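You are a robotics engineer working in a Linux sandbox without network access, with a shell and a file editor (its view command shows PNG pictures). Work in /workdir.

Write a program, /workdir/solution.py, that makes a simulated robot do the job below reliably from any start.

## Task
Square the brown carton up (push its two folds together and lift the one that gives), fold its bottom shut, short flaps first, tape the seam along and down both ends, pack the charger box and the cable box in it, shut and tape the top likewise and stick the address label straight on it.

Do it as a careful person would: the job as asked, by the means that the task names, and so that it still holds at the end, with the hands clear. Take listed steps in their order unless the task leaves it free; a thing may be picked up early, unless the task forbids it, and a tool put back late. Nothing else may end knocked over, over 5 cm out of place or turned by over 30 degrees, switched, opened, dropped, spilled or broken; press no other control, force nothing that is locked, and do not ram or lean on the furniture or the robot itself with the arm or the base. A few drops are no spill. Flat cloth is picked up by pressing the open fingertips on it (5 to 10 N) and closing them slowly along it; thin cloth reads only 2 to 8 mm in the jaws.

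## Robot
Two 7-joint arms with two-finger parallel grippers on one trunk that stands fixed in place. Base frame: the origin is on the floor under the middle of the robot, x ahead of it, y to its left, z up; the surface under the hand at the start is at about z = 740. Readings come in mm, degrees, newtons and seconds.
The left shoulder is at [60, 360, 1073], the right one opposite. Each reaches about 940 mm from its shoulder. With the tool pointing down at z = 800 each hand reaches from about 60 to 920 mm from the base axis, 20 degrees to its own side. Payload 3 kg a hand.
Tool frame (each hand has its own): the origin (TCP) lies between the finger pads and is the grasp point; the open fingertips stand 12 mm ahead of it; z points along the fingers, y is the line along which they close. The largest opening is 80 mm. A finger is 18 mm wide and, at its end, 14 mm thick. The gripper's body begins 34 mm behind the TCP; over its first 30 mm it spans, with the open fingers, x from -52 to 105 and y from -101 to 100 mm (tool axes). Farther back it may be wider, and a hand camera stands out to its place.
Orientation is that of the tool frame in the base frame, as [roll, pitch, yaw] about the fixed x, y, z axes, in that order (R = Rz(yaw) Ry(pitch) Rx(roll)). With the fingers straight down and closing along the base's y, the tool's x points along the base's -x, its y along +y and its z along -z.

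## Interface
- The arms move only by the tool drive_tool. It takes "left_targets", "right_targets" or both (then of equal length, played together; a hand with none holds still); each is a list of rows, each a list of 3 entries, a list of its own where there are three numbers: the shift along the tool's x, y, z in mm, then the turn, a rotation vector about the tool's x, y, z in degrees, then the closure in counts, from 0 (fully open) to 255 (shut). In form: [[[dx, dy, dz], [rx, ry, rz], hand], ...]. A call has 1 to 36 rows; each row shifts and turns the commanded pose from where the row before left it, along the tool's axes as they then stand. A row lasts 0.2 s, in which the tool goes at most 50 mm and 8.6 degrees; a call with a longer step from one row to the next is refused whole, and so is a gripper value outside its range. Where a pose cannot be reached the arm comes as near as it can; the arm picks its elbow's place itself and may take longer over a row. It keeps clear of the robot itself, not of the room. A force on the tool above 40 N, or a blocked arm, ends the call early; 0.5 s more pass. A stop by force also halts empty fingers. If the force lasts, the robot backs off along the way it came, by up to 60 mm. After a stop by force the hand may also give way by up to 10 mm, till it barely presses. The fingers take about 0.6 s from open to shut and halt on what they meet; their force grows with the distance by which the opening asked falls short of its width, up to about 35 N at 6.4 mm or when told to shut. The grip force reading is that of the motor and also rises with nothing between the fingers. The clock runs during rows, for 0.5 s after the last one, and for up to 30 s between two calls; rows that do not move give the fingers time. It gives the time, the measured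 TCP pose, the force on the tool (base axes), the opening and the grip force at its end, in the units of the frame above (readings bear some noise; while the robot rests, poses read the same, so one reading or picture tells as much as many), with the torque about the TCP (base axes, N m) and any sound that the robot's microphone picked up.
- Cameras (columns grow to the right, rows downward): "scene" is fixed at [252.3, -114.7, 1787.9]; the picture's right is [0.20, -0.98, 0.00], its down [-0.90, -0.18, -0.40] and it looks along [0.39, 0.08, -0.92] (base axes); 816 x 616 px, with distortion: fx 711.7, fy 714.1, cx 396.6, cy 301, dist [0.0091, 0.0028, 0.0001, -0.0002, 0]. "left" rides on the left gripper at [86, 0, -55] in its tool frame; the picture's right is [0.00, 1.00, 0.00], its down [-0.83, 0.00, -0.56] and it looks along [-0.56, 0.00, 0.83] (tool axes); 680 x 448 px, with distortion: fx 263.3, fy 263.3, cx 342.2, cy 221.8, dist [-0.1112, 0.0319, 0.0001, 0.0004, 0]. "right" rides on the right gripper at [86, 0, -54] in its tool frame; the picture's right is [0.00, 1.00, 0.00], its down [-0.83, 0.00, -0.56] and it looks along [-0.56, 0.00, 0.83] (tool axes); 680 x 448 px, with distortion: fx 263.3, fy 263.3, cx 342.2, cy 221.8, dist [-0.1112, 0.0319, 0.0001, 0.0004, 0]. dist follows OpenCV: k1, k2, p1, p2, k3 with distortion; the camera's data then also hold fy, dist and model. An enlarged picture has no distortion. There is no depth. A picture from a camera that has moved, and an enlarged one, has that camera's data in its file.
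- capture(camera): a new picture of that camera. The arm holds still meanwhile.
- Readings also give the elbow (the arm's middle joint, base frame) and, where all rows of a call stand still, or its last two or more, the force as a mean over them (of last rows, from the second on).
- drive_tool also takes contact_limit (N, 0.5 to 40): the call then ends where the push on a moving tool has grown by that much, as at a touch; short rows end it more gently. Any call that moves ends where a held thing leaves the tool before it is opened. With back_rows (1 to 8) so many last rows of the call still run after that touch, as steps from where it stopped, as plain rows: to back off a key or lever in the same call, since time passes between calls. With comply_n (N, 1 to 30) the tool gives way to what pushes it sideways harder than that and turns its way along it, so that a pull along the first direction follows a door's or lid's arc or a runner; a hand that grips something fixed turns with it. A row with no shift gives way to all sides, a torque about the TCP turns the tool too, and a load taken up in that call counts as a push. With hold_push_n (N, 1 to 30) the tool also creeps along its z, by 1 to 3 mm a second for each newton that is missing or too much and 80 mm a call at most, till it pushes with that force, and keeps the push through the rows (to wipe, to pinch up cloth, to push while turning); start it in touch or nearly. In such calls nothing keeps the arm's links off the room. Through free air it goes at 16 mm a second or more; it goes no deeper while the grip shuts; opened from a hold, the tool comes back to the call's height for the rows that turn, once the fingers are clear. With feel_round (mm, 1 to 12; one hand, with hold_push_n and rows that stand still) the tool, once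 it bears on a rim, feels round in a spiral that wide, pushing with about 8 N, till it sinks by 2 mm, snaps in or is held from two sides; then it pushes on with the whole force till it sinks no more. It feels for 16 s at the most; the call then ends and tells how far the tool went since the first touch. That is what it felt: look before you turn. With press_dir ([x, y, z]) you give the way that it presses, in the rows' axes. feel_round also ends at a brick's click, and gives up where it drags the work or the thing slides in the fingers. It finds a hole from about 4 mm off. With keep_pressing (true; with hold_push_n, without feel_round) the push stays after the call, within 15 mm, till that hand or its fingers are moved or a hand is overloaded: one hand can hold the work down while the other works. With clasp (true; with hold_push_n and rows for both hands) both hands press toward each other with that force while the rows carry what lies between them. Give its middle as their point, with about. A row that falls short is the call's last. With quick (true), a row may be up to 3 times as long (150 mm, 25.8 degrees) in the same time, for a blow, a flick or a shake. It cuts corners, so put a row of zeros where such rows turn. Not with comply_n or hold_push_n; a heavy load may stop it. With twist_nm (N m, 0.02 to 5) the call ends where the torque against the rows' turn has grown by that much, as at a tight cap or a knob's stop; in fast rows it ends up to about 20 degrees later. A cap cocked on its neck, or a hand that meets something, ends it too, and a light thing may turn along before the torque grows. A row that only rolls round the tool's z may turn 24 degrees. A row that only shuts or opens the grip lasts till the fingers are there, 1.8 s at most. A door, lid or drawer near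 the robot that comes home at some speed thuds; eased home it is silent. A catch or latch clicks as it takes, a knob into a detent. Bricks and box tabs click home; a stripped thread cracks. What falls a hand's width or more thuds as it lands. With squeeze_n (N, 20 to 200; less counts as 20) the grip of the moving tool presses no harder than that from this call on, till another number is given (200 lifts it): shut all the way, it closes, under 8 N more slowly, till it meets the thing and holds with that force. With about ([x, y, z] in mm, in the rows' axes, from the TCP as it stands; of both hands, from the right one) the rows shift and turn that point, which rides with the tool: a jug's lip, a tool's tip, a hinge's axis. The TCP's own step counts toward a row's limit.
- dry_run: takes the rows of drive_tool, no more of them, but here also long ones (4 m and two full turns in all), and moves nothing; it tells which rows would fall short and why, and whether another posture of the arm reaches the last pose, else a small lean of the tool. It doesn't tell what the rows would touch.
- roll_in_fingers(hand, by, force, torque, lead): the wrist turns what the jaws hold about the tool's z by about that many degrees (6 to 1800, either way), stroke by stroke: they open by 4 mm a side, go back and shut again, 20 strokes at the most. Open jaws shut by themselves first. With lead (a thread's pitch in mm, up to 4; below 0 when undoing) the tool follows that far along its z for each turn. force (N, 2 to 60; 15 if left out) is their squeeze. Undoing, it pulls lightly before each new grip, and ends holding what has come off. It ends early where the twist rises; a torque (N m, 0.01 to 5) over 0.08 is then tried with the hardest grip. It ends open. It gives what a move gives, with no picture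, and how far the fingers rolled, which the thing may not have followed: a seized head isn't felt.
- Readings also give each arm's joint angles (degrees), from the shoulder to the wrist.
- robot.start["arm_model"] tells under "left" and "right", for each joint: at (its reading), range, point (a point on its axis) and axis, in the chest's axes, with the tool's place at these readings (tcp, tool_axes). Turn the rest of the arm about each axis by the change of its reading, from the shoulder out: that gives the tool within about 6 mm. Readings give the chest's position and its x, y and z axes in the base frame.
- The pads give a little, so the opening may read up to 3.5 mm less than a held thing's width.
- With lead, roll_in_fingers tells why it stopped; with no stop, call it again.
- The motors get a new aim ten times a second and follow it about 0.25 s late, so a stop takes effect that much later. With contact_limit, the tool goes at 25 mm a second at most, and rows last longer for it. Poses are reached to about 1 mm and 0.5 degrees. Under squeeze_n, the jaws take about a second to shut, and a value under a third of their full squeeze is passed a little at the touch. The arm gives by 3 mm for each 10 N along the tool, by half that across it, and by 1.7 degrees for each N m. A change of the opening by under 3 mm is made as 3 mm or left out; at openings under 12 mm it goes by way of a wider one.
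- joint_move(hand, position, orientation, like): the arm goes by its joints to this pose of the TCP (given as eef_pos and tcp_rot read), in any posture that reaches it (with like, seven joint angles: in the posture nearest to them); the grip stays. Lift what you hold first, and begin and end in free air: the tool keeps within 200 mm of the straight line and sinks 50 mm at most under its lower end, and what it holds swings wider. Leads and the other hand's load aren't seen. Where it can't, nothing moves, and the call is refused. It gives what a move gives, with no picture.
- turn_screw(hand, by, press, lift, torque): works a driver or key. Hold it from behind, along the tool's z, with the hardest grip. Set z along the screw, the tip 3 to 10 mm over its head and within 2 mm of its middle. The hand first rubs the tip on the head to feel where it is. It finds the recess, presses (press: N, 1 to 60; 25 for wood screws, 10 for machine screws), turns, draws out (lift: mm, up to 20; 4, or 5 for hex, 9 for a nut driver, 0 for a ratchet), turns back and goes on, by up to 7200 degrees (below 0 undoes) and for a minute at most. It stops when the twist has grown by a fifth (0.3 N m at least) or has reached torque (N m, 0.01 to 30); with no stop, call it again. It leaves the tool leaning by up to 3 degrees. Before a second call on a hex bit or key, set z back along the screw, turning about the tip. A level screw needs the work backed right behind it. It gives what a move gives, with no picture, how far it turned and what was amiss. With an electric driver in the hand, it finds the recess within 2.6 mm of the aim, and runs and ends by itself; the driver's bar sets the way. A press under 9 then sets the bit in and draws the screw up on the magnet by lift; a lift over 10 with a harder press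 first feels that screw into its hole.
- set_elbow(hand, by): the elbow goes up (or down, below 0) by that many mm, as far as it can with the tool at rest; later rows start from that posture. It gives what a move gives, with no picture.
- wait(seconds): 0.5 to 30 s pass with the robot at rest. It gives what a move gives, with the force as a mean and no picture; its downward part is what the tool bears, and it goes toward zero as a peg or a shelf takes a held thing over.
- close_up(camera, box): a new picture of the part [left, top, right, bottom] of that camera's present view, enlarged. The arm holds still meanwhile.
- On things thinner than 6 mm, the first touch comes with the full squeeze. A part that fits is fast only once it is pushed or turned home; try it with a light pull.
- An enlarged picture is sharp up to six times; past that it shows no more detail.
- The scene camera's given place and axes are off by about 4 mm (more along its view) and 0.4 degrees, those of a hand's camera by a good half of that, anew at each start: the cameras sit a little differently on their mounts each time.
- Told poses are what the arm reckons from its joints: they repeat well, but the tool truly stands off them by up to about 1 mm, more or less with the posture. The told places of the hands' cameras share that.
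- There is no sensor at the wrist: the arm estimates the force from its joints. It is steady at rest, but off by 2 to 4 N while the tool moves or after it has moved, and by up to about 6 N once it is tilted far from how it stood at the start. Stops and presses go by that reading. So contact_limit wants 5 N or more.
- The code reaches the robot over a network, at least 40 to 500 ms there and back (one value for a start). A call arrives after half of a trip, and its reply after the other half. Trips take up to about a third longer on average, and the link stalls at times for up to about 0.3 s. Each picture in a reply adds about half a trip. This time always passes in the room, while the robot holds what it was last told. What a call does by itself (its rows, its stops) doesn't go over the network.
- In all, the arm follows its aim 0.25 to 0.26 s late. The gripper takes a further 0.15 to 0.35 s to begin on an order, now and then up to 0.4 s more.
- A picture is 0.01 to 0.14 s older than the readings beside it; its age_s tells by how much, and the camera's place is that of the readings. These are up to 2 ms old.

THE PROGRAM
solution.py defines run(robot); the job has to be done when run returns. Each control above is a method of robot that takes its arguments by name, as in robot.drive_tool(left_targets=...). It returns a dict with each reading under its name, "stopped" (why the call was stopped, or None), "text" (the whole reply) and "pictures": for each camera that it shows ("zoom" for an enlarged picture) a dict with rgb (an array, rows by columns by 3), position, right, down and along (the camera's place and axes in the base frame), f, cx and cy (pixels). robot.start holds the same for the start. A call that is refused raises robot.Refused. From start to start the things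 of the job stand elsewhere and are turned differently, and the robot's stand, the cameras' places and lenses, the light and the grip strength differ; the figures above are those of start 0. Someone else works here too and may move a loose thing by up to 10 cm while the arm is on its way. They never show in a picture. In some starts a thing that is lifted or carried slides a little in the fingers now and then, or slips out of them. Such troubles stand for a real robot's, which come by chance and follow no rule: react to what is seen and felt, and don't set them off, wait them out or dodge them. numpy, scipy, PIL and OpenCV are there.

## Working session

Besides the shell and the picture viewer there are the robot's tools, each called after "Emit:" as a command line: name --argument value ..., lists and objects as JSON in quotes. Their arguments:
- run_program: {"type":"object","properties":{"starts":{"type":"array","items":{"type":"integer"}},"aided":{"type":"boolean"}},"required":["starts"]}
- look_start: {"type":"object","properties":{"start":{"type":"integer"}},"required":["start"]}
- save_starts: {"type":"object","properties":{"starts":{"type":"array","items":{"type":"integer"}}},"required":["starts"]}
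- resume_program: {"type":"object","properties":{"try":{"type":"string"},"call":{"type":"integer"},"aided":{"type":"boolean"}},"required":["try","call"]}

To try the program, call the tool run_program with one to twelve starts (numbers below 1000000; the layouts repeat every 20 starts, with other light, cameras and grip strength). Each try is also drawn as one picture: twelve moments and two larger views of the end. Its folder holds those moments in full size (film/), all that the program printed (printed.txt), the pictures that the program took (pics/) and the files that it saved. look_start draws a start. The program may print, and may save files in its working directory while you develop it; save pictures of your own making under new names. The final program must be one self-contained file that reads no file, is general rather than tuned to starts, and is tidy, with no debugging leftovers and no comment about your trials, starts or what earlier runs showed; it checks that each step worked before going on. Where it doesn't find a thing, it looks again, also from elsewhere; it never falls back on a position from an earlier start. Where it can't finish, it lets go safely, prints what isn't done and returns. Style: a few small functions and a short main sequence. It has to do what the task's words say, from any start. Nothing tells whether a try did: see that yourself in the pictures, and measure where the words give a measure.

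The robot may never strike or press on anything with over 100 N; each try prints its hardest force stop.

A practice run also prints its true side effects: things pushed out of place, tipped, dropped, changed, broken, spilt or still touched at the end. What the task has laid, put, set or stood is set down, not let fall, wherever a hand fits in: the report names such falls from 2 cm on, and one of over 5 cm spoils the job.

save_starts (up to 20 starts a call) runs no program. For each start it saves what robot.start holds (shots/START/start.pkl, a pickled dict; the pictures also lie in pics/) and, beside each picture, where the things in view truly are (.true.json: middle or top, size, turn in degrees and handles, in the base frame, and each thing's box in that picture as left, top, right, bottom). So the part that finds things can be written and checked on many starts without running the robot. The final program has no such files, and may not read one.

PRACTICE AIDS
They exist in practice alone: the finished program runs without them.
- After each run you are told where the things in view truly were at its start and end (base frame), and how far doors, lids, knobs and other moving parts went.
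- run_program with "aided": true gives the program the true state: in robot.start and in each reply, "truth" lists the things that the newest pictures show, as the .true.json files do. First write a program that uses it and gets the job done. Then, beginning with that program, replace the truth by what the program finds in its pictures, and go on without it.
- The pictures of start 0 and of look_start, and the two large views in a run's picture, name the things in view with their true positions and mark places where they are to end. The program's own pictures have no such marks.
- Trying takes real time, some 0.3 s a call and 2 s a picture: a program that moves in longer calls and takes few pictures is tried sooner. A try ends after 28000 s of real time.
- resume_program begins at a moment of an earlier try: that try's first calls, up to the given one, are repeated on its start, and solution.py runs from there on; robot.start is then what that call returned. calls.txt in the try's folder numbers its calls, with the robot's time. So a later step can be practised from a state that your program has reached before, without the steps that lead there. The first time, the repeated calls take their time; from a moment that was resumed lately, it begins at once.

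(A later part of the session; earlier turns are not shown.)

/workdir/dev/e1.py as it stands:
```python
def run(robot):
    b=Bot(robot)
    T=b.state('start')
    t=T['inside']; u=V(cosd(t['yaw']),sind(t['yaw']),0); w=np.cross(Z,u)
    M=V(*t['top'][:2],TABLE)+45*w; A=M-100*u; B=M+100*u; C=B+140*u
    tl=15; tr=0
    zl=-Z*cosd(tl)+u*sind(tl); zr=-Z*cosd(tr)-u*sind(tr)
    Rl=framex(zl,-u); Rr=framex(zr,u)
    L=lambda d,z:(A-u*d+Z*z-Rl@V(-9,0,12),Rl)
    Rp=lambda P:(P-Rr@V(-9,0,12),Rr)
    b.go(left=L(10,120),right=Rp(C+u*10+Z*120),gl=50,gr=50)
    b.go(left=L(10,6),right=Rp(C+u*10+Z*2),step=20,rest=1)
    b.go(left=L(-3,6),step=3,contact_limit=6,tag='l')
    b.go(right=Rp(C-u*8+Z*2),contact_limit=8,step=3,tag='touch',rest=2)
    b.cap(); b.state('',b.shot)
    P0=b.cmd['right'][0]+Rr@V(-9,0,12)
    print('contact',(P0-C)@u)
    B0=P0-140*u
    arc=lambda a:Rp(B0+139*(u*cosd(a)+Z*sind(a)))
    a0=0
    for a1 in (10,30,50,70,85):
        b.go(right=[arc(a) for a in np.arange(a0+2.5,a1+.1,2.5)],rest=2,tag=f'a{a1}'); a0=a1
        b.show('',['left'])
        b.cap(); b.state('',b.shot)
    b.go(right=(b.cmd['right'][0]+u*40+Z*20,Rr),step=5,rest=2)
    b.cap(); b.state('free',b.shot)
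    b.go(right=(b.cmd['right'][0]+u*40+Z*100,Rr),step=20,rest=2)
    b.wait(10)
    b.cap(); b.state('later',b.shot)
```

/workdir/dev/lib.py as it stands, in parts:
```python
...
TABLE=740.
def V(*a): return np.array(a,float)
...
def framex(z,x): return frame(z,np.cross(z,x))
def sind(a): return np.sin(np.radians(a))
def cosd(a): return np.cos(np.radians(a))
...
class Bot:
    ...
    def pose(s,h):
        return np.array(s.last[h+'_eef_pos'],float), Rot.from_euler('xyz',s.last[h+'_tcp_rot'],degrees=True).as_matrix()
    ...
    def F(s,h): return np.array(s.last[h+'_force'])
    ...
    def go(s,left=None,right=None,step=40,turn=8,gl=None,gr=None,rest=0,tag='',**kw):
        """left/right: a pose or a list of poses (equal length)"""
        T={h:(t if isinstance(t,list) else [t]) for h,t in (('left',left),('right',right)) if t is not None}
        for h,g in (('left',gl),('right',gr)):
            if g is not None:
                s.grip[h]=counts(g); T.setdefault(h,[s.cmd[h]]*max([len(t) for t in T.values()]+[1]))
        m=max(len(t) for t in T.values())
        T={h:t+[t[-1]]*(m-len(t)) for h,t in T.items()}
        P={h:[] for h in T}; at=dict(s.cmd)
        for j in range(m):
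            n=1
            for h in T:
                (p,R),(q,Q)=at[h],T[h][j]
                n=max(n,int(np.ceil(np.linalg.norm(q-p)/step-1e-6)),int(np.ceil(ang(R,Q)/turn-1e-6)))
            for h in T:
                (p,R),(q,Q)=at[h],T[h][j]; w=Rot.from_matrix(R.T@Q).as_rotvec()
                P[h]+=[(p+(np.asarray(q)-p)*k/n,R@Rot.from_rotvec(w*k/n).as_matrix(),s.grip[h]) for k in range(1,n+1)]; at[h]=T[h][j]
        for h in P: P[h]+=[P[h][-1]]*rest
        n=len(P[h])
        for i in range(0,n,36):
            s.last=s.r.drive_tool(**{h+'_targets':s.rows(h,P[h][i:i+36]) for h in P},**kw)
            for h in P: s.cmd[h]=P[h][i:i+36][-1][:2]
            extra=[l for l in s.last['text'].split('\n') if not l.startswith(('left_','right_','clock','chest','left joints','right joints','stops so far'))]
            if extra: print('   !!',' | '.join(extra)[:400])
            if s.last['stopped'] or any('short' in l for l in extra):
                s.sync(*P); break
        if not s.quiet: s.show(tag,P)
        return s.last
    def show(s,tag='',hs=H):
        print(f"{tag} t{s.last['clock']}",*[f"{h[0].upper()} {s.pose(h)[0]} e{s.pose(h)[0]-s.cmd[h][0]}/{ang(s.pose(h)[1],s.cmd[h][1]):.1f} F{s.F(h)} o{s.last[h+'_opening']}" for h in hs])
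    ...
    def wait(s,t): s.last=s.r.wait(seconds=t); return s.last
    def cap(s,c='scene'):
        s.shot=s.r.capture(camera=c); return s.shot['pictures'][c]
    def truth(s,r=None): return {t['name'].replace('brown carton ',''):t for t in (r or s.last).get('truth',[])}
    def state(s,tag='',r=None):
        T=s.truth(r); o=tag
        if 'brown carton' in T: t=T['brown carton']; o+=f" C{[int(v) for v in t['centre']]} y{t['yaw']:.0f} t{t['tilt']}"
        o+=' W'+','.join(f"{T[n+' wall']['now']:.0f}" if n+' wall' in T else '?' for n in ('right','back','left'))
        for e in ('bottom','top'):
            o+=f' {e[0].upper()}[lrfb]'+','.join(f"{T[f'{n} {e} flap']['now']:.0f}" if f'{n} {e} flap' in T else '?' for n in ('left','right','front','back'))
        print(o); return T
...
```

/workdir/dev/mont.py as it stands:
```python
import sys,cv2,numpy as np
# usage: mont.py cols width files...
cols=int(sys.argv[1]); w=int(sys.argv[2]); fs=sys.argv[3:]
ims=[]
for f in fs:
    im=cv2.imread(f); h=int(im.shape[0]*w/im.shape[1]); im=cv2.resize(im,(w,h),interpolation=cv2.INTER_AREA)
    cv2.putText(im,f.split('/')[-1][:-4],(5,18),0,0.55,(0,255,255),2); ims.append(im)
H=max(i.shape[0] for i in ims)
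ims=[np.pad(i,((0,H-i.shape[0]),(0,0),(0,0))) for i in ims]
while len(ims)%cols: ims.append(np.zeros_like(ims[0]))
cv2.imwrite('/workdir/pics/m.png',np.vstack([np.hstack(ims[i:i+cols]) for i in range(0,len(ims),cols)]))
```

Emit:
run_program --starts '[9]' --aided true

```text
start 9: the program ran to its end; ended at 37 s after 20 calls; force stops 0; side effects: none; picture: runs/008_start9/film.png
truly, at the start (base frame, mm): brown carton middle [564.0, -154.0, 742.0], turned -123.0 degrees; charger box middle [603.0, 125.0, 758.0], turned 133.0 degrees; brown carton inside top [527.0, -130.0, 813.0], turned -123.0 degrees; cable box middle [490.0, 240.0, 753.0], turned -102.0 degrees; address label middle [748.0, 83.0, 815.0], turned -93.0 degrees; brown carton back wall middle [489.0, -271.0, 751.0], turned to 178.0 degrees (shut 90.0, open 0.0); brown carton back bottom flap middle [416.0, -225.0, 751.0], turned to 0.0 degrees (shut 90.0, open 0.0); brown carton right wall middle [473.0, -297.0, 744.0], turned to 2.0 degrees (shut 90.0, open 0.0); brown carton left wall middle [581.0, -128.0, 748.0], turned to 2.0 degrees (shut 90.0, open 0.0); brown carton right bottom flap middle [403.0, -252.0, 744.0], turned to -0.0 degrees (shut 90.0, open 0.0); brown carton front bottom flap middle [492.0, -107.0, 742.0], turned to 0.0 degrees (shut 90.0, open 0.0); brown carton back top flap middle [562.0, -318.0, 751.0], turned to 0.0 degrees (shut 90.0, open 0.0); brown carton left bottom flap middle [511.0, -84.0, 748.0], turned to 0.0 degrees (shut 90.0, open 0.0); brown carton right top flap middle [542.0, -341.0, 744.0], turned to -0.0 degrees (shut 90.0, open 0.0); brown carton front top flap middle [637.0, -200.0, 742.0], turned to 0.0 degrees (shut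 90.0, open 0.0); brown carton left top flap middle [650.0, -173.0, 748.0], turned to 0.0 degrees (shut 90.0, open 0.0)
truly, at the end (base frame, mm): brown carton middle [565.0, -156.0, 742.0], turned -123.0 degrees; charger box middle [603.0, 125.0, 758.0], turned 133.0 degrees; brown carton inside top [527.0, -131.0, 813.0], turned -123.0 degrees; cable box middle [490.0, 240.0, 753.0], turned -102.0 degrees; address label middle [748.0, 83.0, 815.0], turned -93.0 degrees; brown carton left wall middle [581.0, -130.0, 748.0], turned to 2.0 degrees (shut 90.0, open 0.0); brown carton left bottom flap middle [512.0, -85.0, 748.0], turned to 0.0 degrees (shut 90.0, open 0.0); brown carton left top flap middle [650.0, -175.0, 748.0], turned to 0.0 degrees (shut 90.0, open 0.0); brown carton front bottom flap middle [493.0, -108.0, 742.0], turned to 0.0 degrees (shut 90.0, open 0.0); brown carton front top flap middle [637.0, -203.0, 742.0], turned to 0.0 degrees (shut 90.0, open 0.0); label feeder middle [774.0, 82.0, 777.0], turned -93.0 degrees; brown carton back wall middle [488.0, -273.0, 751.0], turned to 178.0 degrees (shut 90.0, open 0.0); brown carton back bottom flap middle [416.0, -225.0, 751.0], turned to 0.0 degrees (shut 90.0, open 0.0); brown carton back top flap middle [560.0, -320.0, 751.0], turned to 0.0 degrees (shut 90.0, open 0.0); brown carton right wall middle [472.0, -298.0, 744.0], turned to 2.0 degrees (shut 90.0, open 0.0); brown carton right top flap middle [541.0, -343.0, 744.0], turned to -0.0 degrees (shut 90.0, open 0.0)
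truly, parts that move: brown carton back wall turns from 90 (shut) to 0 (open) degrees: 178 at the start, 178 to 178 on the way, 178 at the end; brown carton back bottom flap turns from 90 (shut) to 0 (open) degrees: 0 at the start, 0 to 0 on the way, 0 at the end; brown carton right wall turns from 90 (shut) to 0 (open) degrees: 2 at the start, 2 to 2 on the way, 2 at the end; brown carton left wall turns from 90 (shut) to 0 (open) degrees: 2 at the start, 2 to 2 on the way, 2 at the end; brown carton right bottom flap turns from 90 (shut) to 0 (open) degrees: -0 at the start, -0 to 0.1 on the way, 0.1 at the end; brown carton front bottom flap turns from 90 (shut) to 0 (open) degrees: 0 at the start, 0 to 0 on the way, 0 at the end; brown carton back top flap turns from 90 (shut) to 0 (open) degrees: 0 at the start, 0 to 0 on the way, 0 at the end; brown carton left bottom flap turns from 90 (shut) to 0 (open) degrees: 0 at the start, 0 to 0 on the way, 0 at the end
start C[564, -154, 742] y-123 t0 W2,178,2 B[lrfb]0,-0,0,0 T[lrfb]0,-0,0,0
 t3.8 L [631.2 -53.1 869.8] e[ 0.1 -0.7  0.5]/0.4 F[-0.3  0.5  0.8] o49.9 R [ 422.9 -372.4  872. ] e[-0.8 -0.7  0. ]/0.1 F[-0.2 -0.6 -1.3] o49.9
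 t5.9 L [631.4 -52.1 754.8] e[ 0.3  0.3 -0.5]/0.2 F[-1.6  0.3 -0.2] o49.9 R [ 423.7 -371.7  753.8] e[ 0.   0.  -0.2]/0.0 F[0.5 1.2 0.9] o49.9
l t7.5 L [623.9 -63.6 754.7] e[-0.1 -0.3 -0.6]/0.2 F[-0.9  1.3  0.7] o49.9
   !! stopped in row 5 (right hand): the force on the tool changed by as much as was asked; the commanded pose now lies on the row's line, as far along as the tool got
touch t9.1 R [ 428.6 -362.9  753.3] e[0. 0. 0.]/0.0 F[ 0.  -0.5  0.4] o49.9
 C[565, -154, 742] y-123 t0 W2,178,2 B[lrfb]0,-0,0,0 T[lrfb]0,-0,0,0
contact -0.08114368003212655
a10 t11.0 R [ 430.7 -361.2  778.4] e[ 0.4 -0.9  1. ]/0.0 F[-2.  -0.5 -0.7] o49.9
 t11.0 L [625.6 -61.3 754.4] e[ 1.6  2.  -0.9]/0.2 F[-2.2  1.4  0. ] o49.9
 C[565, -156, 742] y-123 t0 W2,178,2 B[lrfb]0,0,0,0 T[lrfb]0,-0,0,0
a30 t13.7 R [ 439.9 -347.6  823.5] e[ 0.6 -1.2  0.7]/0.0 F[-0.4  0.3 -1.2] o49.9
 t13.7 L [625.7 -61.2 754.4] e[ 1.7  2.1 -0.9]/0.2 F[-1.6  0.9  0.1] o49.9
 C[565, -156, 742] y-123 t0 W2,178,2 B[lrfb]0,0,0,0 T[lrfb]0,-0,0,0
a50 t16.3 R [ 456.  -321.6  860.5] e[-0.2 -1.2  0.7]/0.0 F[-1.8 -1.6  0. ] o49.9
 t16.3 L [625.7 -61.2 754.4] e[ 1.7  2.1 -0.9]/0.2 F[0.1 0.8 1.5] o49.9
 C[565, -156, 742] y-123 t0 W2,178,2 B[lrfb]0,0,0,0 T[lrfb]0,-0,0,0
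a70 t19.0 R [ 479.2 -286.6  884. ] e[ 0.2 -1.2  0.1]/0.0 F[-0.4 -0.6 -0.9] o49.9
 t19.0 L [625.7 -61.2 754.4] e[ 1.7  2.1 -0.9]/0.2 F[0.1 0.8 1.5] o49.9
 C[565, -156, 742] y-123 t0 W2,178,2 B[lrfb]0,0,0,0 T[lrfb]0,-0,0,0
a85 t21.2 R [ 498.2 -257.4  892.5] e[-0.1 -1.8  0.7]/0.0 F[-1.2 -0.8 -0.7] o49.9
 t21.2 L [625.8 -61.2 754.4] e[ 1.8  2.1 -0.9]/0.2 F[-0.3 -0.7  0.5] o49.9
 C[565, -156, 742] y-123 t0 W2,178,2 B[lrfb]0,0,0,0 T[lrfb]0,-0,0,0
 t24.1 R [ 476.8 -290.2  912.4] e[ 0.3 -1.   0.6]/0.0 F[-1.6 -0.3 -2. ] o49.9
free C[565, -156, 742] y-123 t0 W2,178,2 B[lrfb]0,0,0,0 T[lrfb]0,-0,0,0
 t26.4 R [ 454.3 -323.8 1012.1] e[-0.4 -1.1  0.3]/0.1 F[-0.7  0.3  0.9] o49.9
later C[565, -156, 742] y-123 t0 W2,178,2 B[lrfb]0,?,0,0 T[lrfb]0,-0,0,0
```

```bash
cd /workdir; sed -i 's/s.sync(\*P); break/s.sync(); break/' dev/lib.py; python3 - <<'E'
s=open('dev/e1.py').read()
s=s.replace("""    arc=lambda a:Rp(B0+139*(u*cosd(a)+Z*sind(a)))
""","""    arc=lambda a:Rp(B0+135*(u*cosd(a)+Z*sind(a)))
    b.go(right=arc(0),rest=2,tag='pre')
""").replace("np.arange(a0+2.5,a1+.1,2.5)","np.linspace(a0,a1,9)[1:]").replace("        b.show('',['left'])\n","").replace("tag=f'a{a1}')","tag=f'a{a1}',left=b.cmd['left'])")
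open('dev/e1.py','w').write(s)
E
cat dev/lib.py dev/e1.py > solution.py
```

```text
(no output)
```

Emit:
run_program --starts '[9]' --aided true

```text
start 9: the program ran to its end; ended at 37 s after 21 calls; force stops 3, the hardest at 49 N; side effects: none; picture: runs/009_start9/film.png
truly, at the start (base frame, mm): brown carton middle [564.0, -154.0, 742.0], turned -123.0 degrees; charger box middle [603.0, 125.0, 758.0], turned 133.0 degrees; brown carton inside top [527.0, -130.0, 813.0], turned -123.0 degrees; cable box middle [490.0, 240.0, 753.0], turned -102.0 degrees; address label middle [748.0, 83.0, 815.0], turned -93.0 degrees; brown carton back wall middle [489.0, -271.0, 751.0], turned to 178.0 degrees (shut 90.0, open 0.0); brown carton back bottom flap middle [416.0, -225.0, 751.0], turned to 0.0 degrees (shut 90.0, open 0.0); brown carton right wall middle [473.0, -297.0, 744.0], turned to 2.0 degrees (shut 90.0, open 0.0); brown carton left wall middle [581.0, -128.0, 748.0], turned to 2.0 degrees (shut 90.0, open 0.0); brown carton right bottom flap middle [403.0, -252.0, 744.0], turned to -0.0 degrees (shut 90.0, open 0.0); brown carton front bottom flap middle [492.0, -107.0, 742.0], turned to 0.0 degrees (shut 90.0, open 0.0); brown carton back top flap middle [562.0, -318.0, 751.0], turned to 0.0 degrees (shut 90.0, open 0.0); brown carton left bottom flap middle [511.0, -84.0, 748.0], turned to 0.0 degrees (shut 90.0, open 0.0); brown carton right top flap middle [542.0, -341.0, 744.0], turned to -0.0 degrees (shut 90.0, open 0.0); brown carton front top flap middle [637.0, -200.0, 742.0], turned to 0.0 degrees (shut 90.0, open 0.0); brown carton left top flap middle [650.0, -173.0, 748.0], turned to 0.0 degrees (shut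 90.0, open 0.0)
truly, at the end (base frame, mm): brown carton middle [587.0, -121.0, 742.0], turned -122.0 degrees; charger box middle [603.0, 125.0, 758.0], turned 133.0 degrees; brown carton inside top [550.0, -97.0, 814.0], turned -122.0 degrees; cable box middle [490.0, 240.0, 753.0], turned -102.0 degrees; address label middle [751.0, 86.0, 817.0], turned -94.0 degrees; brown carton left wall middle [603.0, -96.0, 748.0], turned to 2.0 degrees (shut 90.0, open 0.0); brown carton left top flap middle [673.0, -140.0, 748.0], turned to 0.1 degrees (shut 90.0, open 0.0); brown carton left bottom flap middle [534.0, -52.0, 748.0], turned to 0.1 degrees (shut 90.0, open 0.0); brown carton front top flap middle [660.0, -168.0, 742.0], turned to -0.0 degrees (shut 90.0, open 0.0); brown carton front bottom flap middle [514.0, -75.0, 742.0], turned to -0.0 degrees (shut 90.0, open 0.0); label feeder middle [777.0, 84.0, 777.0], turned -94.0 degrees; brown carton back wall middle [512.0, -239.0, 751.0], turned to 178.0 degrees (shut 90.0, open 0.0); brown carton back top flap middle [585.0, -286.0, 750.0], turned to 0.3 degrees (shut 90.0, open 0.0); brown carton back bottom flap middle [439.0, -193.0, 750.0], turned to 0.3 degrees (shut 90.0, open 0.0); brown carton right wall middle [496.0, -265.0, 744.0], turned to 2.0 degrees (shut 90.0, open 0.0); brown carton right bottom flap middle [426.0, -220.0, 744.0], turned to 0.1 degrees (shut 90.0, open 0.0)
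truly, parts that move: brown carton back wall turns from 90 (shut) to 0 (open) degrees: 178 at the start, 178 to 178 on the way, 178 at the end; brown carton back bottom flap turns from 90 (shut) to 0 (open) degrees: 0 at the start, 0 to 0.3 on the way, 0.3 at the end; brown carton right wall turns from 90 (shut) to 0 (open) degrees: 2 at the start, 2 to 2 on the way, 2 at the end; brown carton left wall turns from 90 (shut) to 0 (open) degrees: 2 at the start, 2 to 2 on the way, 2 at the end; brown carton right bottom flap turns from 90 (shut) to 0 (open) degrees: -0 at the start, -0 to 0.1 on the way, 0.1 at the end; brown carton front bottom flap turns from 90 (shut) to 0 (open) degrees: 0 at the start, 0 to 0 on the way, -0 at the end; brown carton back top flap turns from 90 (shut) to 0 (open) degrees: 0 at the start, 0 to 0.3 on the way, 0.3 at the end; brown carton left bottom flap turns from 90 (shut) to 0 (open) degrees: 0 at the start, 0 to 0.1 on the way, 0.1 at the end
 t6.3 L [631.7 -52.6 755. ] e[ 0.6 -0.2 -0.3]/0.1 F[-2.1 -0.4  0.6] o49.9 R [ 423.6 -371.7  753.2] e[-0.1  0.  -0.8]/0.3 F[ 0.  -0.3  1.4] o49.9
l t7.8 L [623.8 -64.  754.4] e[-0.2 -0.7 -0.9]/0.1 F[-0.6  1.  -0.4] o49.9
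   !! stopped in row 6 (right hand): the force on the tool changed by as much as was asked; the commanded pose now lies on the row's line, as far along as the tool got
touch t9.6 R [ 428.7 -363.4  753.4] e[0. 0. 0.]/0.0 F[-1.6 -1.   0.7] o49.9
 C[565, -154, 742] y-123 t0 W2,178,2 B[lrfb]0,-0,0,0 T[lrfb]0,-0,0,0
contact 0.2837277004391013
pre t10.9 R [ 431.2 -360.5  753.2] e[-0.2 -1.3 -0.2]/0.2 F[-5.1 -5.   0.8] o49.9
a10 t13.4 L [628.5 -57.8 754.2] e[ 2.6  3.3 -0.3]/0.2 F[ 4.2  5.5 -0.9] o49.9 R [ 432.1 -358.7  776.4] e[-0.4 -1.2 -0.4]/0.3 F[-4.2 -4.7 -0.1] o49.9
 C[568, -151, 749] y-123 t4 W2,178,2 B[lrfb]0,-0,0,0 T[lrfb]0,-0,0,0
a30 t16.1 L [631.9 -53.  754. ] e[ 6.   8.1 -0.5]/0.6 F[ 7.  14.  -3.6] o49.9 R [ 438.1 -348.4  820.7] e[-3.2 -4.4 -0.2]/0.4 F[-10. -16.   3.] o49.9
 C[571, -144, 762] y-123 t11 W2,178,2 B[lrfb]0,-0,0,0 T[lrfb]0,-0,0,0
   !! stopped in row 9 (right hand): the force on the tool passed its limit at 42 N (the readings are from after the stop); the commanded pose is now the measured one
a50 t18.4 L [637.2 -44.5 754.1] e[0. 0. 0.]/0.0 F[ 0.7  3.5 -1.7] o49.9 R [ 448.8 -333.1  855.6] e[0. 0. 0.]/0.0 F[-2.1 -4.7  0.2] o49.9
 C[578, -134, 772] y-123 t17 W2,178,2 B[lrfb]0,-0,0,0 T[lrfb]0,-0,0,0
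   !! stopped in row 5 (right hand): the force on the tool passed its limit at 49 N (the readings are from after the stop); the commanded pose is now the measured one
a70 t19.9 L [645.4 -31.  753.7] e[0. 0. 0.]/0.0 F[-2.4  0.5 -0.8] o50.2 R [ 459.7 -315.8  869. ] e[0. 0. 0.]/0.0 F[-2.2 -3.3  0.6] o49.9
 C[587, -120, 775] y-123 t20 W2,178,2 B[lrfb]0,-0,0,0 T[lrfb]0,-0,0,0
   !! stopped in row 3 (right hand): the force on the tool passed its limit at 40 N (the readings are from after the stop); the commanded pose is now the measured one
a85 t21.0 L [648.8 -24.2 753.9] e[0. 0. 0.]/0.0 F[-1.2  1.6 -0.2] o50.2 R [ 465.6 -307.7  875.4] e[0. 0. 0.]/0.0 F[-2.3 -3.2  0.5] o49.9
 C[592, -113, 777] y-123 t21 W2,178,2 B[lrfb]0,-0,0,0 T[lrfb]0,-0,0,0
 t23.9 R [ 444.1 -341.1  896.2] e[0.3 0.1 0.8]/0.3 F[-0.5 -0.5 -1.2] o49.9
free C[587, -121, 742] y-122 t0 W2,178,2 B[lrfb]0,0,-0,0 T[lrfb]0,0,-0,?
 t26.2 R [ 421.3 -374.6  995.5] e[-0.7  0.2  0.1]/0.3 F[-1.   0.3  0.1] o49.9
later C[587, -121, 742] y-122 t0 W2,178,2 B[lrfb]0,0,-0,0 T[lrfb]0,?,-0,0
```

```bash
cd /workdir; cat > dev/e1.py <<'E'
def run(robot):
    b=Bot(robot)
    T=b.state('start')
    t=T['inside']; u=V(cosd(t['yaw']),sind(t['yaw']),0); w=np.cross(Z,u)
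    M=V(*t['top'][:2],TABLE)+45*w; A=M-100*u; B=M+100*u; C=B+140*u
    tl=18; tr=0
    zl=-Z*cosd(tl)+u*sind(tl); zr=-Z*cosd(tr)-u*sind(tr)
    Rl=framex(zl,-u); Rr=framex(zr,u)
    L=lambda d,z:(A-u*d+Z*z-Rl@V(9,0,12)-18*cosd(tl)*u,Rl)
    L=lambda d,z:(A-u*d+Z*z-Rl@V(-9,0,12),Rl)
    Rp=lambda P:(P-Rr@V(-9,0,12),Rr)
    b.go(left=L(10,120),right=Rp(C+u*10+Z*120),gl=50,gr=50)
    b.go(left=L(10,10),right=Rp(C+u*10+Z*8),step=20,rest=1)
    b.go(left=L(10,-5),step=2,contact_limit=5,tag='table')
    zl=(b.cmd['left'][0]-L(10,0)[0])[2]; print('zl',zl)
    b.go(left=L(-2,zl+0.3),step=3,tag='l')
    for d in (0,3,5,7,9,11,13):
        b.go(right=Rp(C-u*d+Z*8),left=b.cmd['left'],step=2,tag=f'd{d}',rest=2)
        b.cap(); b.state('',b.shot)
    for z in (11,14,20):
        b.go(right=Rp(C-u*d+Z*z),left=b.cmd['left'],step=2,tag=f'z{z}',rest=2)
        b.cap(); b.state('',b.shot)
    robot.capture(camera='left');robot.capture(camera='right')
E
cat dev/lib.py dev/e1.py > solution.py
```

```text
(no output)
```

Emit:
run_program --starts '[9]' --aided true

```text
start 9: the program ran to its end; ended at 25 s after 26 calls; force stops 0; side effects: pc carton right is still touched; pc carton back is still touched; pc carton left is still touched; picture: runs/010_start9/film.png
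truly, at the start (base frame, mm): brown carton middle [564.0, -154.0, 742.0], turned -123.0 degrees; charger box middle [603.0, 125.0, 758.0], turned 133.0 degrees; brown carton inside top [527.0, -130.0, 813.0], turned -123.0 degrees; cable box middle [490.0, 240.0, 753.0], turned -102.0 degrees; address label middle [748.0, 83.0, 815.0], turned -93.0 degrees; brown carton back wall middle [489.0, -271.0, 751.0], turned to 178.0 degrees (shut 90.0, open 0.0); brown carton back bottom flap middle [416.0, -225.0, 751.0], turned to 0.0 degrees (shut 90.0, open 0.0); brown carton right wall middle [473.0, -297.0, 744.0], turned to 2.0 degrees (shut 90.0, open 0.0); brown carton left wall middle [581.0, -128.0, 748.0], turned to 2.0 degrees (shut 90.0, open 0.0); brown carton right bottom flap middle [403.0, -252.0, 744.0], turned to -0.0 degrees (shut 90.0, open 0.0); brown carton front bottom flap middle [492.0, -107.0, 742.0], turned to 0.0 degrees (shut 90.0, open 0.0); brown carton back top flap middle [562.0, -318.0, 751.0], turned to 0.0 degrees (shut 90.0, open 0.0); brown carton left bottom flap middle [511.0, -84.0, 748.0], turned to 0.0 degrees (shut 90.0, open 0.0); brown carton right top flap middle [542.0, -341.0, 744.0], turned to -0.0 degrees (shut 90.0, open 0.0); brown carton front top flap middle [637.0, -200.0, 742.0], turned to 0.0 degrees (shut 90.0, open 0.0); brown carton left top flap middle [650.0, -173.0, 748.0], turned to 0.0 degrees (shut 90.0, open 0.0)
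truly, at the end (base frame, mm): brown carton middle [570.0, -146.0, 745.0], turned -123.0 degrees; cable box middle [490.0, 240.0, 753.0], turned -102.0 degrees; address label middle [748.0, 83.0, 815.0], turned -93.0 degrees; brown carton left wall middle [587.0, -121.0, 750.0], turned to 2.0 degrees (shut 90.0, open 0.0); brown carton right wall middle [477.0, -289.0, 753.0], turned to 2.0 degrees (shut 90.0, open 0.0); brown carton left top flap middle [656.0, -166.0, 750.0], turned to 0.0 degrees (shut 90.0, open 0.0); brown carton back wall middle [494.0, -263.0, 759.0], turned to 178.0 degrees (shut 90.0, open 0.0); brown carton left bottom flap middle [518.0, -76.0, 750.0], turned to 0.0 degrees (shut 90.0, open 0.0); brown carton right top flap middle [547.0, -334.0, 753.0], turned to -0.0 degrees (shut 90.0, open 0.0); brown carton right bottom flap middle [409.0, -244.0, 753.0], turned to -0.0 degrees (shut 90.0, open 0.0); brown carton front top flap middle [643.0, -193.0, 745.0], turned to 0.0 degrees (shut 90.0, open 0.0); brown carton front bottom flap middle [498.0, -99.0, 745.0], turned to 0.0 degrees (shut 90.0, open 0.0); brown carton back top flap middle [567.0, -310.0, 759.0], turned to 0.0 degrees (shut 90.0, open 0.0); brown carton back bottom flap middle [422.0, -216.0, 759.0], turned to 0.0 degrees (shut 90.0, open 0.0); label feeder middle [774.0, 82.0, 777.0], turned -93.0 degrees; red tape gun middle [651.0, -476.0, 769.0], turned 14.0 degrees
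truly, parts that move: brown carton back wall turns from 90 (shut) to 0 (open) degrees: 178 at the start, 178 to 178 on the way, 178 at the end; brown carton back bottom flap turns from 90 (shut) to 0 (open) degrees: 0 at the start, 0 to 0 on the way, 0 at the end; brown carton right wall turns from 90 (shut) to 0 (open) degrees: 2 at the start, 2 to 2 on the way, 2 at the end; brown carton left wall turns from 90 (shut) to 0 (open) degrees: 2 at the start, 2 to 2 on the way, 2 at the end; brown carton right bottom flap turns from 90 (shut) to 0 (open) degrees: -0 at the start, -0 to -0 on the way, -0 at the end; brown carton front bottom flap turns from 90 (shut) to 0 (open) degrees: 0 at the start, 0 to 0 on the way, 0 at the end; brown carton back top flap turns from 90 (shut) to 0 (open) degrees: 0 at the start, 0 to 0 on the way, 0 at the end; brown carton left bottom flap turns from 90 (shut) to 0 (open) degrees: 0 at the start, 0 to 0 on the way, 0 at the end
] e[-0.1  0.1 -0.4]/0.2 F[0.6 0.4 1.1] o49.9
   !! stopped in row 5 (left hand): the force on the tool changed by as much as was asked; the commanded pose now lies on the row's line, as far along as the tool got
table t8.1 L [632.  -50.6 754.1] e[0. 0. 0.]/0.0 F[-1.8  1.4 -0.1] o49.9
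zl 5.468474753832652
l t10.4 L [624.  -63.5 755.6] e[-0.8 -1.5  1.2]/0.1 F[-0.8  0.5  0.3] o49.9
d0 t12.3 L [624.8 -62.7 756. ] e[ 0.  -0.7  1.6]/0.2 F[2.6 1.4 1. ] o49.9 R [ 428.2 -364.1  759.9] e[-0.9 -0.8 -0.1]/0.2 F[-2.  -3.2  0.9] o49.9
 C[564, -155, 742] y-123 t0 W2,178,2 B[lrfb]0,-0,0,0 T[lrfb]0,-0,0,0
d3 t13.8 L [625.1 -61.9 756.4] e[0.3 0.1 2. ]/0.2 F[2.1 2.2 1.9] o49.9 R [ 429.5 -362.5  759.8] e[-1.3 -1.7 -0.2]/0.3 F[-3.2 -4.8  1.4] o49.9
 C[565, -153, 742] y-123 t0 W2,178,2 B[lrfb]0,-0,0,0 T[lrfb]0,-0,0,0
d5 t15.1 L [625.4 -61.5 756.8] e[0.6 0.5 2.4]/0.2 F[1.6 2.8 3. ] o49.9 R [ 430.1 -360.7  759.7] e[-1.7 -1.6 -0.3]/0.3 F[-3.5 -5.7  1.8] o49.9
 C[566, -152, 742] y-123 t0 W2,178,2 B[lrfb]0,-0,0,0 T[lrfb]0,-0,0,0
d7 t16.4 L [625.8 -61.4 757. ] e[1.  0.6 2.6]/0.2 F[2.2 3.8 3.2] o49.9 R [ 431.  -359.7  759.9] e[-1.9 -2.2 -0.1]/0.4 F[-4.9 -6.6  2. ] o49.9
 C[567, -151, 742] y-123 t0 W2,178,2 B[lrfb]0,-0,0,0 T[lrfb]0,-0,0,0
d9 t17.6 L [626.2 -61.  757.4] e[1.4 1.  3. ]/0.2 F[1.5 5.5 4.7] o49.9 R [ 432.  -358.   759.8] e[-2.  -2.2 -0.2]/0.4 F[-5.1 -7.6  2.6] o49.9
 C[568, -149, 742] y-123 t0 W2,178,2 B[lrfb]0,-0,0,0 T[lrfb]0,-0,0,0
d11 t18.9 L [626.7 -60.9 757.8] e[1.9 1.1 3.4]/0.3 F[1.3 5.9 4.5] o49.9 R [ 433.2 -356.8  759.7] e[-1.9 -2.7 -0.3]/0.4 F[-6.  -8.2  2.5] o49.9
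 C[569, -148, 742] y-123 t0 W2,178,2 B[lrfb]0,-0,0,0 T[lrfb]0,-0,0,0
d13 t20.1 L [627.  -60.6 758.1] e[2.2 1.4 3.7]/0.3 F[2.3 7.1 5.6] o49.9 R [ 433.4 -355.3  760. ] e[-2.8 -2.9  0. ]/0.4 F[-6.4 -9.1  2.6] o49.9
 C[570, -147, 742] y-123 t0 W2,178,2 B[lrfb]0,-0,0,0 T[lrfb]0,-0,0,0
z11 t21.6 L [627.2 -60.4 758.2] e[2.4 1.6 3.8]/0.3 F[2.4 7.5 6.1] o49.9 R [ 434.1 -355.   762. ] e[-2.1 -2.6 -1. ]/0.4 F[-5.9 -7.9 -0.7] o49.9
 C[570, -146, 742] y-123 t0 W2,178,2 B[lrfb]0,-0,0,0 T[lrfb]0,-0,0,0
z14 t23.1 L [627.2 -60.4 758.3] e[2.4 1.6 3.9]/0.3 F[2.3 7.3 6.1] o49.9 R [ 434.1 -354.9  764.6] e[-2.1 -2.5 -1.4]/0.4 F[-5.  -6.1 -1.3] o49.9
 C[570, -146, 743] y-123 t1 W2,178,2 B[lrfb]0,-0,0,0 T[lrfb]0,-0,0,0
z20 t24.7 L [627.2 -60.5 758.3] e[2.4 1.5 3.9]/0.3 F[2.2 7.4 6.4] o49.9 R [ 434.3 -354.7  771.6] e[-1.9 -2.3 -0.4]/0.4 F[-5.5 -7.3 -2. ] o49.9
 C[570, -146, 745] y-123 t2 W2,178,2 B[lrfb]0,-0,0,0 T[lrfb]0,-0,0,0
```

```bash
cd /workdir; cat > dev/e1.py <<'E'
def run(robot):
    b=Bot(robot); b.quiet=True
    for tl,zl,tr,zr,lift in ((3,1.8,0,8.5,'r'),(3,1.8,-12,3,'r'),(-12,1,6,5,'l'),(0,1,0,1,'l')):
        b.cap(); T=b.truth(b.shot)
        t=T['brown carton']; u=V(cosd(t['yaw']),sind(t['yaw']),0); w=np.cross(Z,u)
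        M=V(*t['centre'][:2],TABLE); A=M-100*u; B=M+100*u; C=B+140*u
        Rl=framex(-Z*cosd(tl)+u*sind(tl),-u); Rr=framex(-Z*cosd(tr)-u*sind(tr),u)
        L=lambda d,z:(A+u*d+Z*z-Rl@V(-9,0,12),Rl)
        Rp=lambda d,z:(C-u*d+Z*z-Rr@V(-9,0,12),Rr)
        b.go(left=L(-10,60),right=Rp(-10,60),gl=50,gr=50)
        b.go(left=L(-10,zl),right=Rp(-10,zr),step=20,rest=1)
        print('case',tl,zl,tr,zr,lift)
        for d,z in ((4,0),(8,0),(11,0),(11,6),(11,14)):
            r=b.go(right=Rp(d,zr+z*(lift=='r')),left=L(d,zl+z*(lift=='l')),step=2,rest=2)
            b.cap(); T=b.truth(b.shot)
            print(d,z,'F',round(b.F('left')@-u),round(b.F('right')@u),'z',b.pose('left')[0][2],b.pose('right')[0][2],'W',T['back wall']['now'],T['brown carton']['tilt'])
            if r['stopped'] or T['back wall']['now']<170: break
        if T['back wall']['now']<175: break
        b.go(left=L(-10,zl),right=Rp(-10,zr),step=5)
        b.go(left=L(-10,60),right=Rp(-10,60))
E
cat dev/lib.py dev/e1.py > solution.py
```

```text
(no output)
```

Emit:
run_program --starts '[9]' --aided true

```text
start 9: the program ran to its end; ended at 14 s after 13 calls; force stops 0; side effects: pc carton is still touched; pc carton right is still touched; pc carton back is still touched; pc carton left is still touched; picture: runs/011_start9/film.png
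truly, at the start (base frame, mm): brown carton middle [564.0, -154.0, 742.0], turned -123.0 degrees; charger box middle [603.0, 125.0, 758.0], turned 133.0 degrees; brown carton inside top [527.0, -130.0, 813.0], turned -123.0 degrees; cable box middle [490.0, 240.0, 753.0], turned -102.0 degrees; address label middle [748.0, 83.0, 815.0], turned -93.0 degrees; brown carton back wall middle [489.0, -271.0, 751.0], turned to 178.0 degrees (shut 90.0, open 0.0); brown carton back bottom flap middle [416.0, -225.0, 751.0], turned to 0.0 degrees (shut 90.0, open 0.0); brown carton right wall middle [473.0, -297.0, 744.0], turned to 2.0 degrees (shut 90.0, open 0.0); brown carton left wall middle [581.0, -128.0, 748.0], turned to 2.0 degrees (shut 90.0, open 0.0); brown carton right bottom flap middle [403.0, -252.0, 744.0], turned to -0.0 degrees (shut 90.0, open 0.0); brown carton front bottom flap middle [492.0, -107.0, 742.0], turned to 0.0 degrees (shut 90.0, open 0.0); brown carton back top flap middle [562.0, -318.0, 751.0], turned to 0.0 degrees (shut 90.0, open 0.0); brown carton left bottom flap middle [511.0, -84.0, 748.0], turned to 0.0 degrees (shut 90.0, open 0.0); brown carton right top flap middle [542.0, -341.0, 744.0], turned to -0.0 degrees (shut 90.0, open 0.0); brown carton front top flap middle [637.0, -200.0, 742.0], turned to 0.0 degrees (shut 90.0, open 0.0); brown carton left top flap middle [650.0, -173.0, 748.0], turned to 0.0 degrees (shut 90.0, open 0.0)
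truly, at the end (base frame, mm): brown carton middle [566.0, -153.0, 742.0], turned -123.0 degrees; charger box middle [603.0, 125.0, 758.0], turned 133.0 degrees; cable box middle [490.0, 240.0, 753.0], turned -102.0 degrees; address label middle [748.0, 83.0, 815.0], turned -93.0 degrees; brown carton left wall middle [583.0, -127.0, 754.0], turned to 7.3 degrees (shut 90.0, open 0.0); brown carton right wall middle [473.0, -295.0, 751.0], turned to 7.3 degrees (shut 90.0, open 0.0); brown carton back wall middle [490.0, -269.0, 763.0], turned to 172.7 degrees (shut 90.0, open 0.0); brown carton left bottom flap middle [514.0, -82.0, 754.0], turned to 0.0 degrees (shut 90.0, open 0.0); brown carton left top flap middle [652.0, -172.0, 754.0], turned to 0.0 degrees (shut 90.0, open 0.0); brown carton right bottom flap middle [405.0, -250.0, 751.0], turned to -0.0 degrees (shut 90.0, open 0.0); brown carton right top flap middle [543.0, -340.0, 751.0], turned to -0.0 degrees (shut 90.0, open 0.0); brown carton back bottom flap middle [418.0, -222.0, 763.0], turned to 0.0 degrees (shut 90.0, open 0.0); brown carton back top flap middle [563.0, -316.0, 763.0], turned to 0.0 degrees (shut 90.0, open 0.0); brown carton front bottom flap middle [494.0, -105.0, 742.0], turned to 0.0 degrees (shut 90.0, open 0.0); brown carton front top flap middle [639.0, -200.0, 742.0], turned to 0.1 degrees (shut 90.0, open 0.0); label feeder middle [774.0, 82.0, 777.0], turned -93.0 degrees
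truly, parts that move: brown carton back wall turns from 90 (shut) to 0 (open) degrees: 178 at the start, 172.7 to 178 on the way, 172.7 at the end; brown carton back bottom flap turns from 90 (shut) to 0 (open) degrees: 0 at the start, 0 to 0 on the way, 0 at the end; brown carton right wall turns from 90 (shut) to 0 (open) degrees: 2 at the start, 2 to 7.3 on the way, 7.3 at the end; brown carton left wall turns from 90 (shut) to 0 (open) degrees: 2 at the start, 2 to 7.3 on the way, 7.3 at the end; brown carton right bottom flap turns from 90 (shut) to 0 (open) degrees: -0 at the start, -0 to -0 on the way, -0 at the end; brown carton front bottom flap turns from 90 (shut) to 0 (open) degrees: 0 at the start, 0 to 0 on the way, 0 at the end; brown carton back top flap turns from 90 (shut) to 0 (open) degrees: 0 at the start, 0 to 0 on the way, 0 at the end; brown carton left bottom flap turns from 90 (shut) to 0 (open) degrees: 0 at the start, 0 to 0 on the way, 0 at the end
case 3 1.8 0 8.5 r
4 0 F 6 8 z 753.3 759.2 W 178.0 0
8 0 F 17 18 z 753.8 759.1 W 178.0 0
11 0 F 20 26 z 754.1 758.8 W 178.0 0
11 6 F 21 24 z 753.1 764.1 W 176.2 0
11 14 F 21 22 z 753.0 772.4 W 172.7 0
```

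```bash
cd /workdir; cat > dev/e1.py <<'E'
def run(robot):
    b=Bot(robot); b.quiet=True
    tl,zl,tr,zr=3,1.8,0,8.5
    T=b.truth()
    t=T['brown carton']; u=V(cosd(t['yaw']),sind(t['yaw']),0); w=np.cross(Z,u)
    M=V(*t['centre'][:2],TABLE); A=M-100*u; B=M+100*u; C=B+140*u
    Rl=framex(-Z*cosd(tl)+u*sind(tl),-u); Rr=framex(-Z*cosd(tr)-u*sind(tr),u)
    L=lambda d,z:(A+u*d+Z*z-Rl@V(-9,0,12),Rl)
    Rp=lambda d,z:(C-u*d+Z*z-Rr@V(-9,0,12),Rr)
    b.go(left=L(-10,60),right=Rp(-10,60),gl=50,gr=50)
    b.go(left=L(-10,zl),right=Rp(-10,zr),step=20,rest=1)
    b.go(left=L(11,zl),right=Rp(11,zr),step=3,rest=1)
    pre=lambda a:np.interp(a,[8,25],[11,1])
    def both(a):
        tl=np.interp(a,[30,70],[3,20]); Rl=framex(-Z*cosd(tl)+u*sind(tl),-u)
        zz=np.interp(a,[30,70],[zl,9])
        return (A+u*(pre(a)-np.interp(a,[30,90],[0,3]))+Z*zz-Rl@V(-9,0,12),Rl), Rp(140-140*cosd(a)+pre(a)-3*sind(a),140*sind(a)+3+np.interp(a,[2,10,45],[0.6,-3,-12]))
    a0=2
    for a1 in (8,16,25,45,65,80,90,100):
        S=[both(a) for a in np.linspace(a0,a1,5)[1:]]; a0=a1
        r=b.go(left=[s[0] for s in S],right=[s[1] for s in S],rest=2)
        b.cap(); b.state(f"{a1} L{b.F('left')@-u:.0f},{b.F('left')[2]:.0f} R{b.F('right')@u:.0f},{b.F('right')[2]:.0f}",b.shot)
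        if r['stopped']: return
    for d in (30,60,90):
        b.go(right=(b.cmd['right'][0]+u*30,Rr),step=6,rest=2)
        b.cap(); b.state(f'back {d}',b.shot)
    b.go(right=(b.cmd['right'][0]+Z*100,Rr),step=30)
    b.wait(10)
    b.cap(); b.state('later',b.shot)
E
cat dev/lib.py dev/e1.py > solution.py
```

```text
(no output)
```

Emit:
run_program --starts '[9]' --aided true

```text
start 9: the program ran to its end; ended at 40 s after 28 calls; force stops 0; side effects: none; picture: runs/012_start9/film.png
truly, at the start (base frame, mm): brown carton middle [564.0, -154.0, 742.0], turned -123.0 degrees; charger box middle [603.0, 125.0, 758.0], turned 133.0 degrees; brown carton inside top [527.0, -130.0, 813.0], turned -123.0 degrees; cable box middle [490.0, 240.0, 753.0], turned -102.0 degrees; address label middle [748.0, 83.0, 815.0], turned -93.0 degrees; brown carton back wall middle [489.0, -271.0, 751.0], turned to 178.0 degrees (shut 90.0, open 0.0); brown carton back bottom flap middle [416.0, -225.0, 751.0], turned to 0.0 degrees (shut 90.0, open 0.0); brown carton right wall middle [473.0, -297.0, 744.0], turned to 2.0 degrees (shut 90.0, open 0.0); brown carton left wall middle [581.0, -128.0, 748.0], turned to 2.0 degrees (shut 90.0, open 0.0); brown carton right bottom flap middle [403.0, -252.0, 744.0], turned to -0.0 degrees (shut 90.0, open 0.0); brown carton front bottom flap middle [492.0, -107.0, 742.0], turned to 0.0 degrees (shut 90.0, open 0.0); brown carton back top flap middle [562.0, -318.0, 751.0], turned to 0.0 degrees (shut 90.0, open 0.0); brown carton left bottom flap middle [511.0, -84.0, 748.0], turned to 0.0 degrees (shut 90.0, open 0.0); brown carton right top flap middle [542.0, -341.0, 744.0], turned to -0.0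 degrees (shut 90.0, open 0.0); brown carton front top flap middle [637.0, -200.0, 742.0], turned to 0.0 degrees (shut 90.0, open 0.0); brown carton left top flap middle [650.0, -173.0, 748.0], turned to 0.0 degrees (shut 90.0, open 0.0)
truly, at the end (base frame, mm): brown carton middle [532.0, -207.0, 742.0], turned -123.0 degrees; charger box middle [603.0, 125.0, 758.0], turned 133.0 degrees; cable box middle [490.0, 240.0, 753.0], turned -102.0 degrees; address label middle [748.0, 83.0, 815.0], turned -93.0 degrees; brown carton left wall middle [575.0, -140.0, 811.0], turned to 71.2 degrees (shut 90.0, open 0.0); brown carton back wall middle [508.0, -245.0, 878.0], turned to 108.8 degrees (shut 90.0, open 0.0); brown carton left bottom flap middle [506.0, -96.0, 811.0], turned to 0.0 degrees (shut 90.0, open 0.0); brown carton left top flap middle [644.0, -185.0, 811.0], turned to 0.0 degrees (shut 90.0, open 0.0); brown carton back bottom flap middle [435.0, -198.0, 878.0], turned to 0.0 degrees (shut 90.0, open 0.0); brown carton back top flap middle [580.0, -292.0, 878.0], turned to 0.0 degrees (shut 90.0, open 0.0); brown carton right wall middle [465.0, -311.0, 809.0], turned to 71.2 degrees (shut 90.0, open 0.0); brown carton right bottom flap middle [395.0, -267.0, 809.0], turned to -0.0 degrees (shut 90.0, open 0.0); brown carton right top flap middle [534.0, -356.0, 809.0], turned to -0.0 degrees (shut 90.0, open 0.0); brown carton front bottom flap middle [459.0, -160.0, 742.0], turned to 0.1 degrees (shut 90.0, open 0.0); brown carton front top flap middle [605.0, -254.0, 742.0], turned to 0.2 degrees (shut 90.0, open 0.0); label feeder middle [774.0, 82.0, 777.0], turned -93.0 degrees
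truly, parts that move: brown carton back wall turns from 90 (shut) to 0 (open) degrees: 178 at the start, 50.9 to 178 on the way, 108.8 at the end; brown carton back bottom flap turns from 90 (shut) to 0 (open) degrees: 0 at the start, 0 to 0 on the way, 0 at the end; brown carton right wall turns from 90 (shut) to 0 (open) degrees: 2 at the start, 2 to 129.1 on the way, 71.2 at the end; brown carton left wall turns from 90 (shut) to 0 (open) degrees: 2 at the start, 2 to 129.1 on the way, 71.2 at the end; brown carton right bottom flap turns from 90 (shut) to 0 (open) degrees: -0 at the start, -0 to -0 on the way, -0 at the end; brown carton front bottom flap turns from 90 (shut) to 0 (open) degrees: 0 at the start, 0 to 0.1 on the way, 0.1 at the end; brown carton back top flap turns from 90 (shut) to 0 (open) degrees: 0 at the start, 0 to 0 on the way, 0 at the end; brown carton left bottom flap turns from 90 (shut) to 0 (open) degrees: 0 at the start, 0 to 0 on the way, 0 at the end
8 L23,1 R26,1 C[567, -152, 742] y-123 t0 W6,174,6 B[lrfb]0,-0,0,0 T[lrfb]0,-0,0,0
16 L13,-1 R16,0 C[566, -153, 742] y-123 t0 W14,166,14 B[lrfb]0,-0,0,0 T[lrfb]0,-0,0,0
25 L6,0 R8,-0 C[567, -152, 745] y-123 t2 W16,164,16 B[lrfb]0,-0,0,0 T[lrfb]0,-0,0,0
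45 L11,-2 R13,7 C[568, -150, 743] y-123 t1 W40,140,40 B[lrfb]0,-0,0,0 T[lrfb]0,-0,0,0
65 L11,-2 R14,19 C[569, -149, 745] y-123 t2 W62,118,62 B[lrfb]0,-0,0,0 T[lrfb]0,-0,0,0
80 L16,-0 R16,24 C[569, -149, 746] y-123 t3 W78,102,78 B[lrfb]0,-0,0,0 T[lrfb]0,-0,0,0
90 L6,-2 R0,18 C[547, -185, 747] y-122 t3 W107,73,107 B[lrfb]0,-0,0,0 T[lrfb]0,-0,0,0
100 L10,1 R9,-1 C[533, -204, 757] y-123 t5 W129,51,129 B[lrfb]0,-0,0,0 T[lrfb]0,-0,0,0
back 30 C[532, -207, 742] y-123 t0 W114,66,114 B[lrfb]0,-0,0,0 T[lrfb]0,-0,0,0
back 60 C[532, -208, 742] y-123 t0 W102,78,102 B[lrfb]0,-0,0,0 T[lrfb]0,-0,0,0
back 90 C[532, -208, 742] y-123 t0 W90,90,90 B[lrfb]0,-0,0,0 T[lrfb]0,-0,0,0
later C[532, -207, 742] y-123 t0 W71,109,71 B[lrfb]0,-0,0,0 T[lrfb]0,-0,0,0
```

```bash
cd /workdir; python3 dev/mont.py 3 560 $(ls runs/012_start9/pics/*scene.png | sed -n '5,10p;12,13p')
```

```text
(no output)
```

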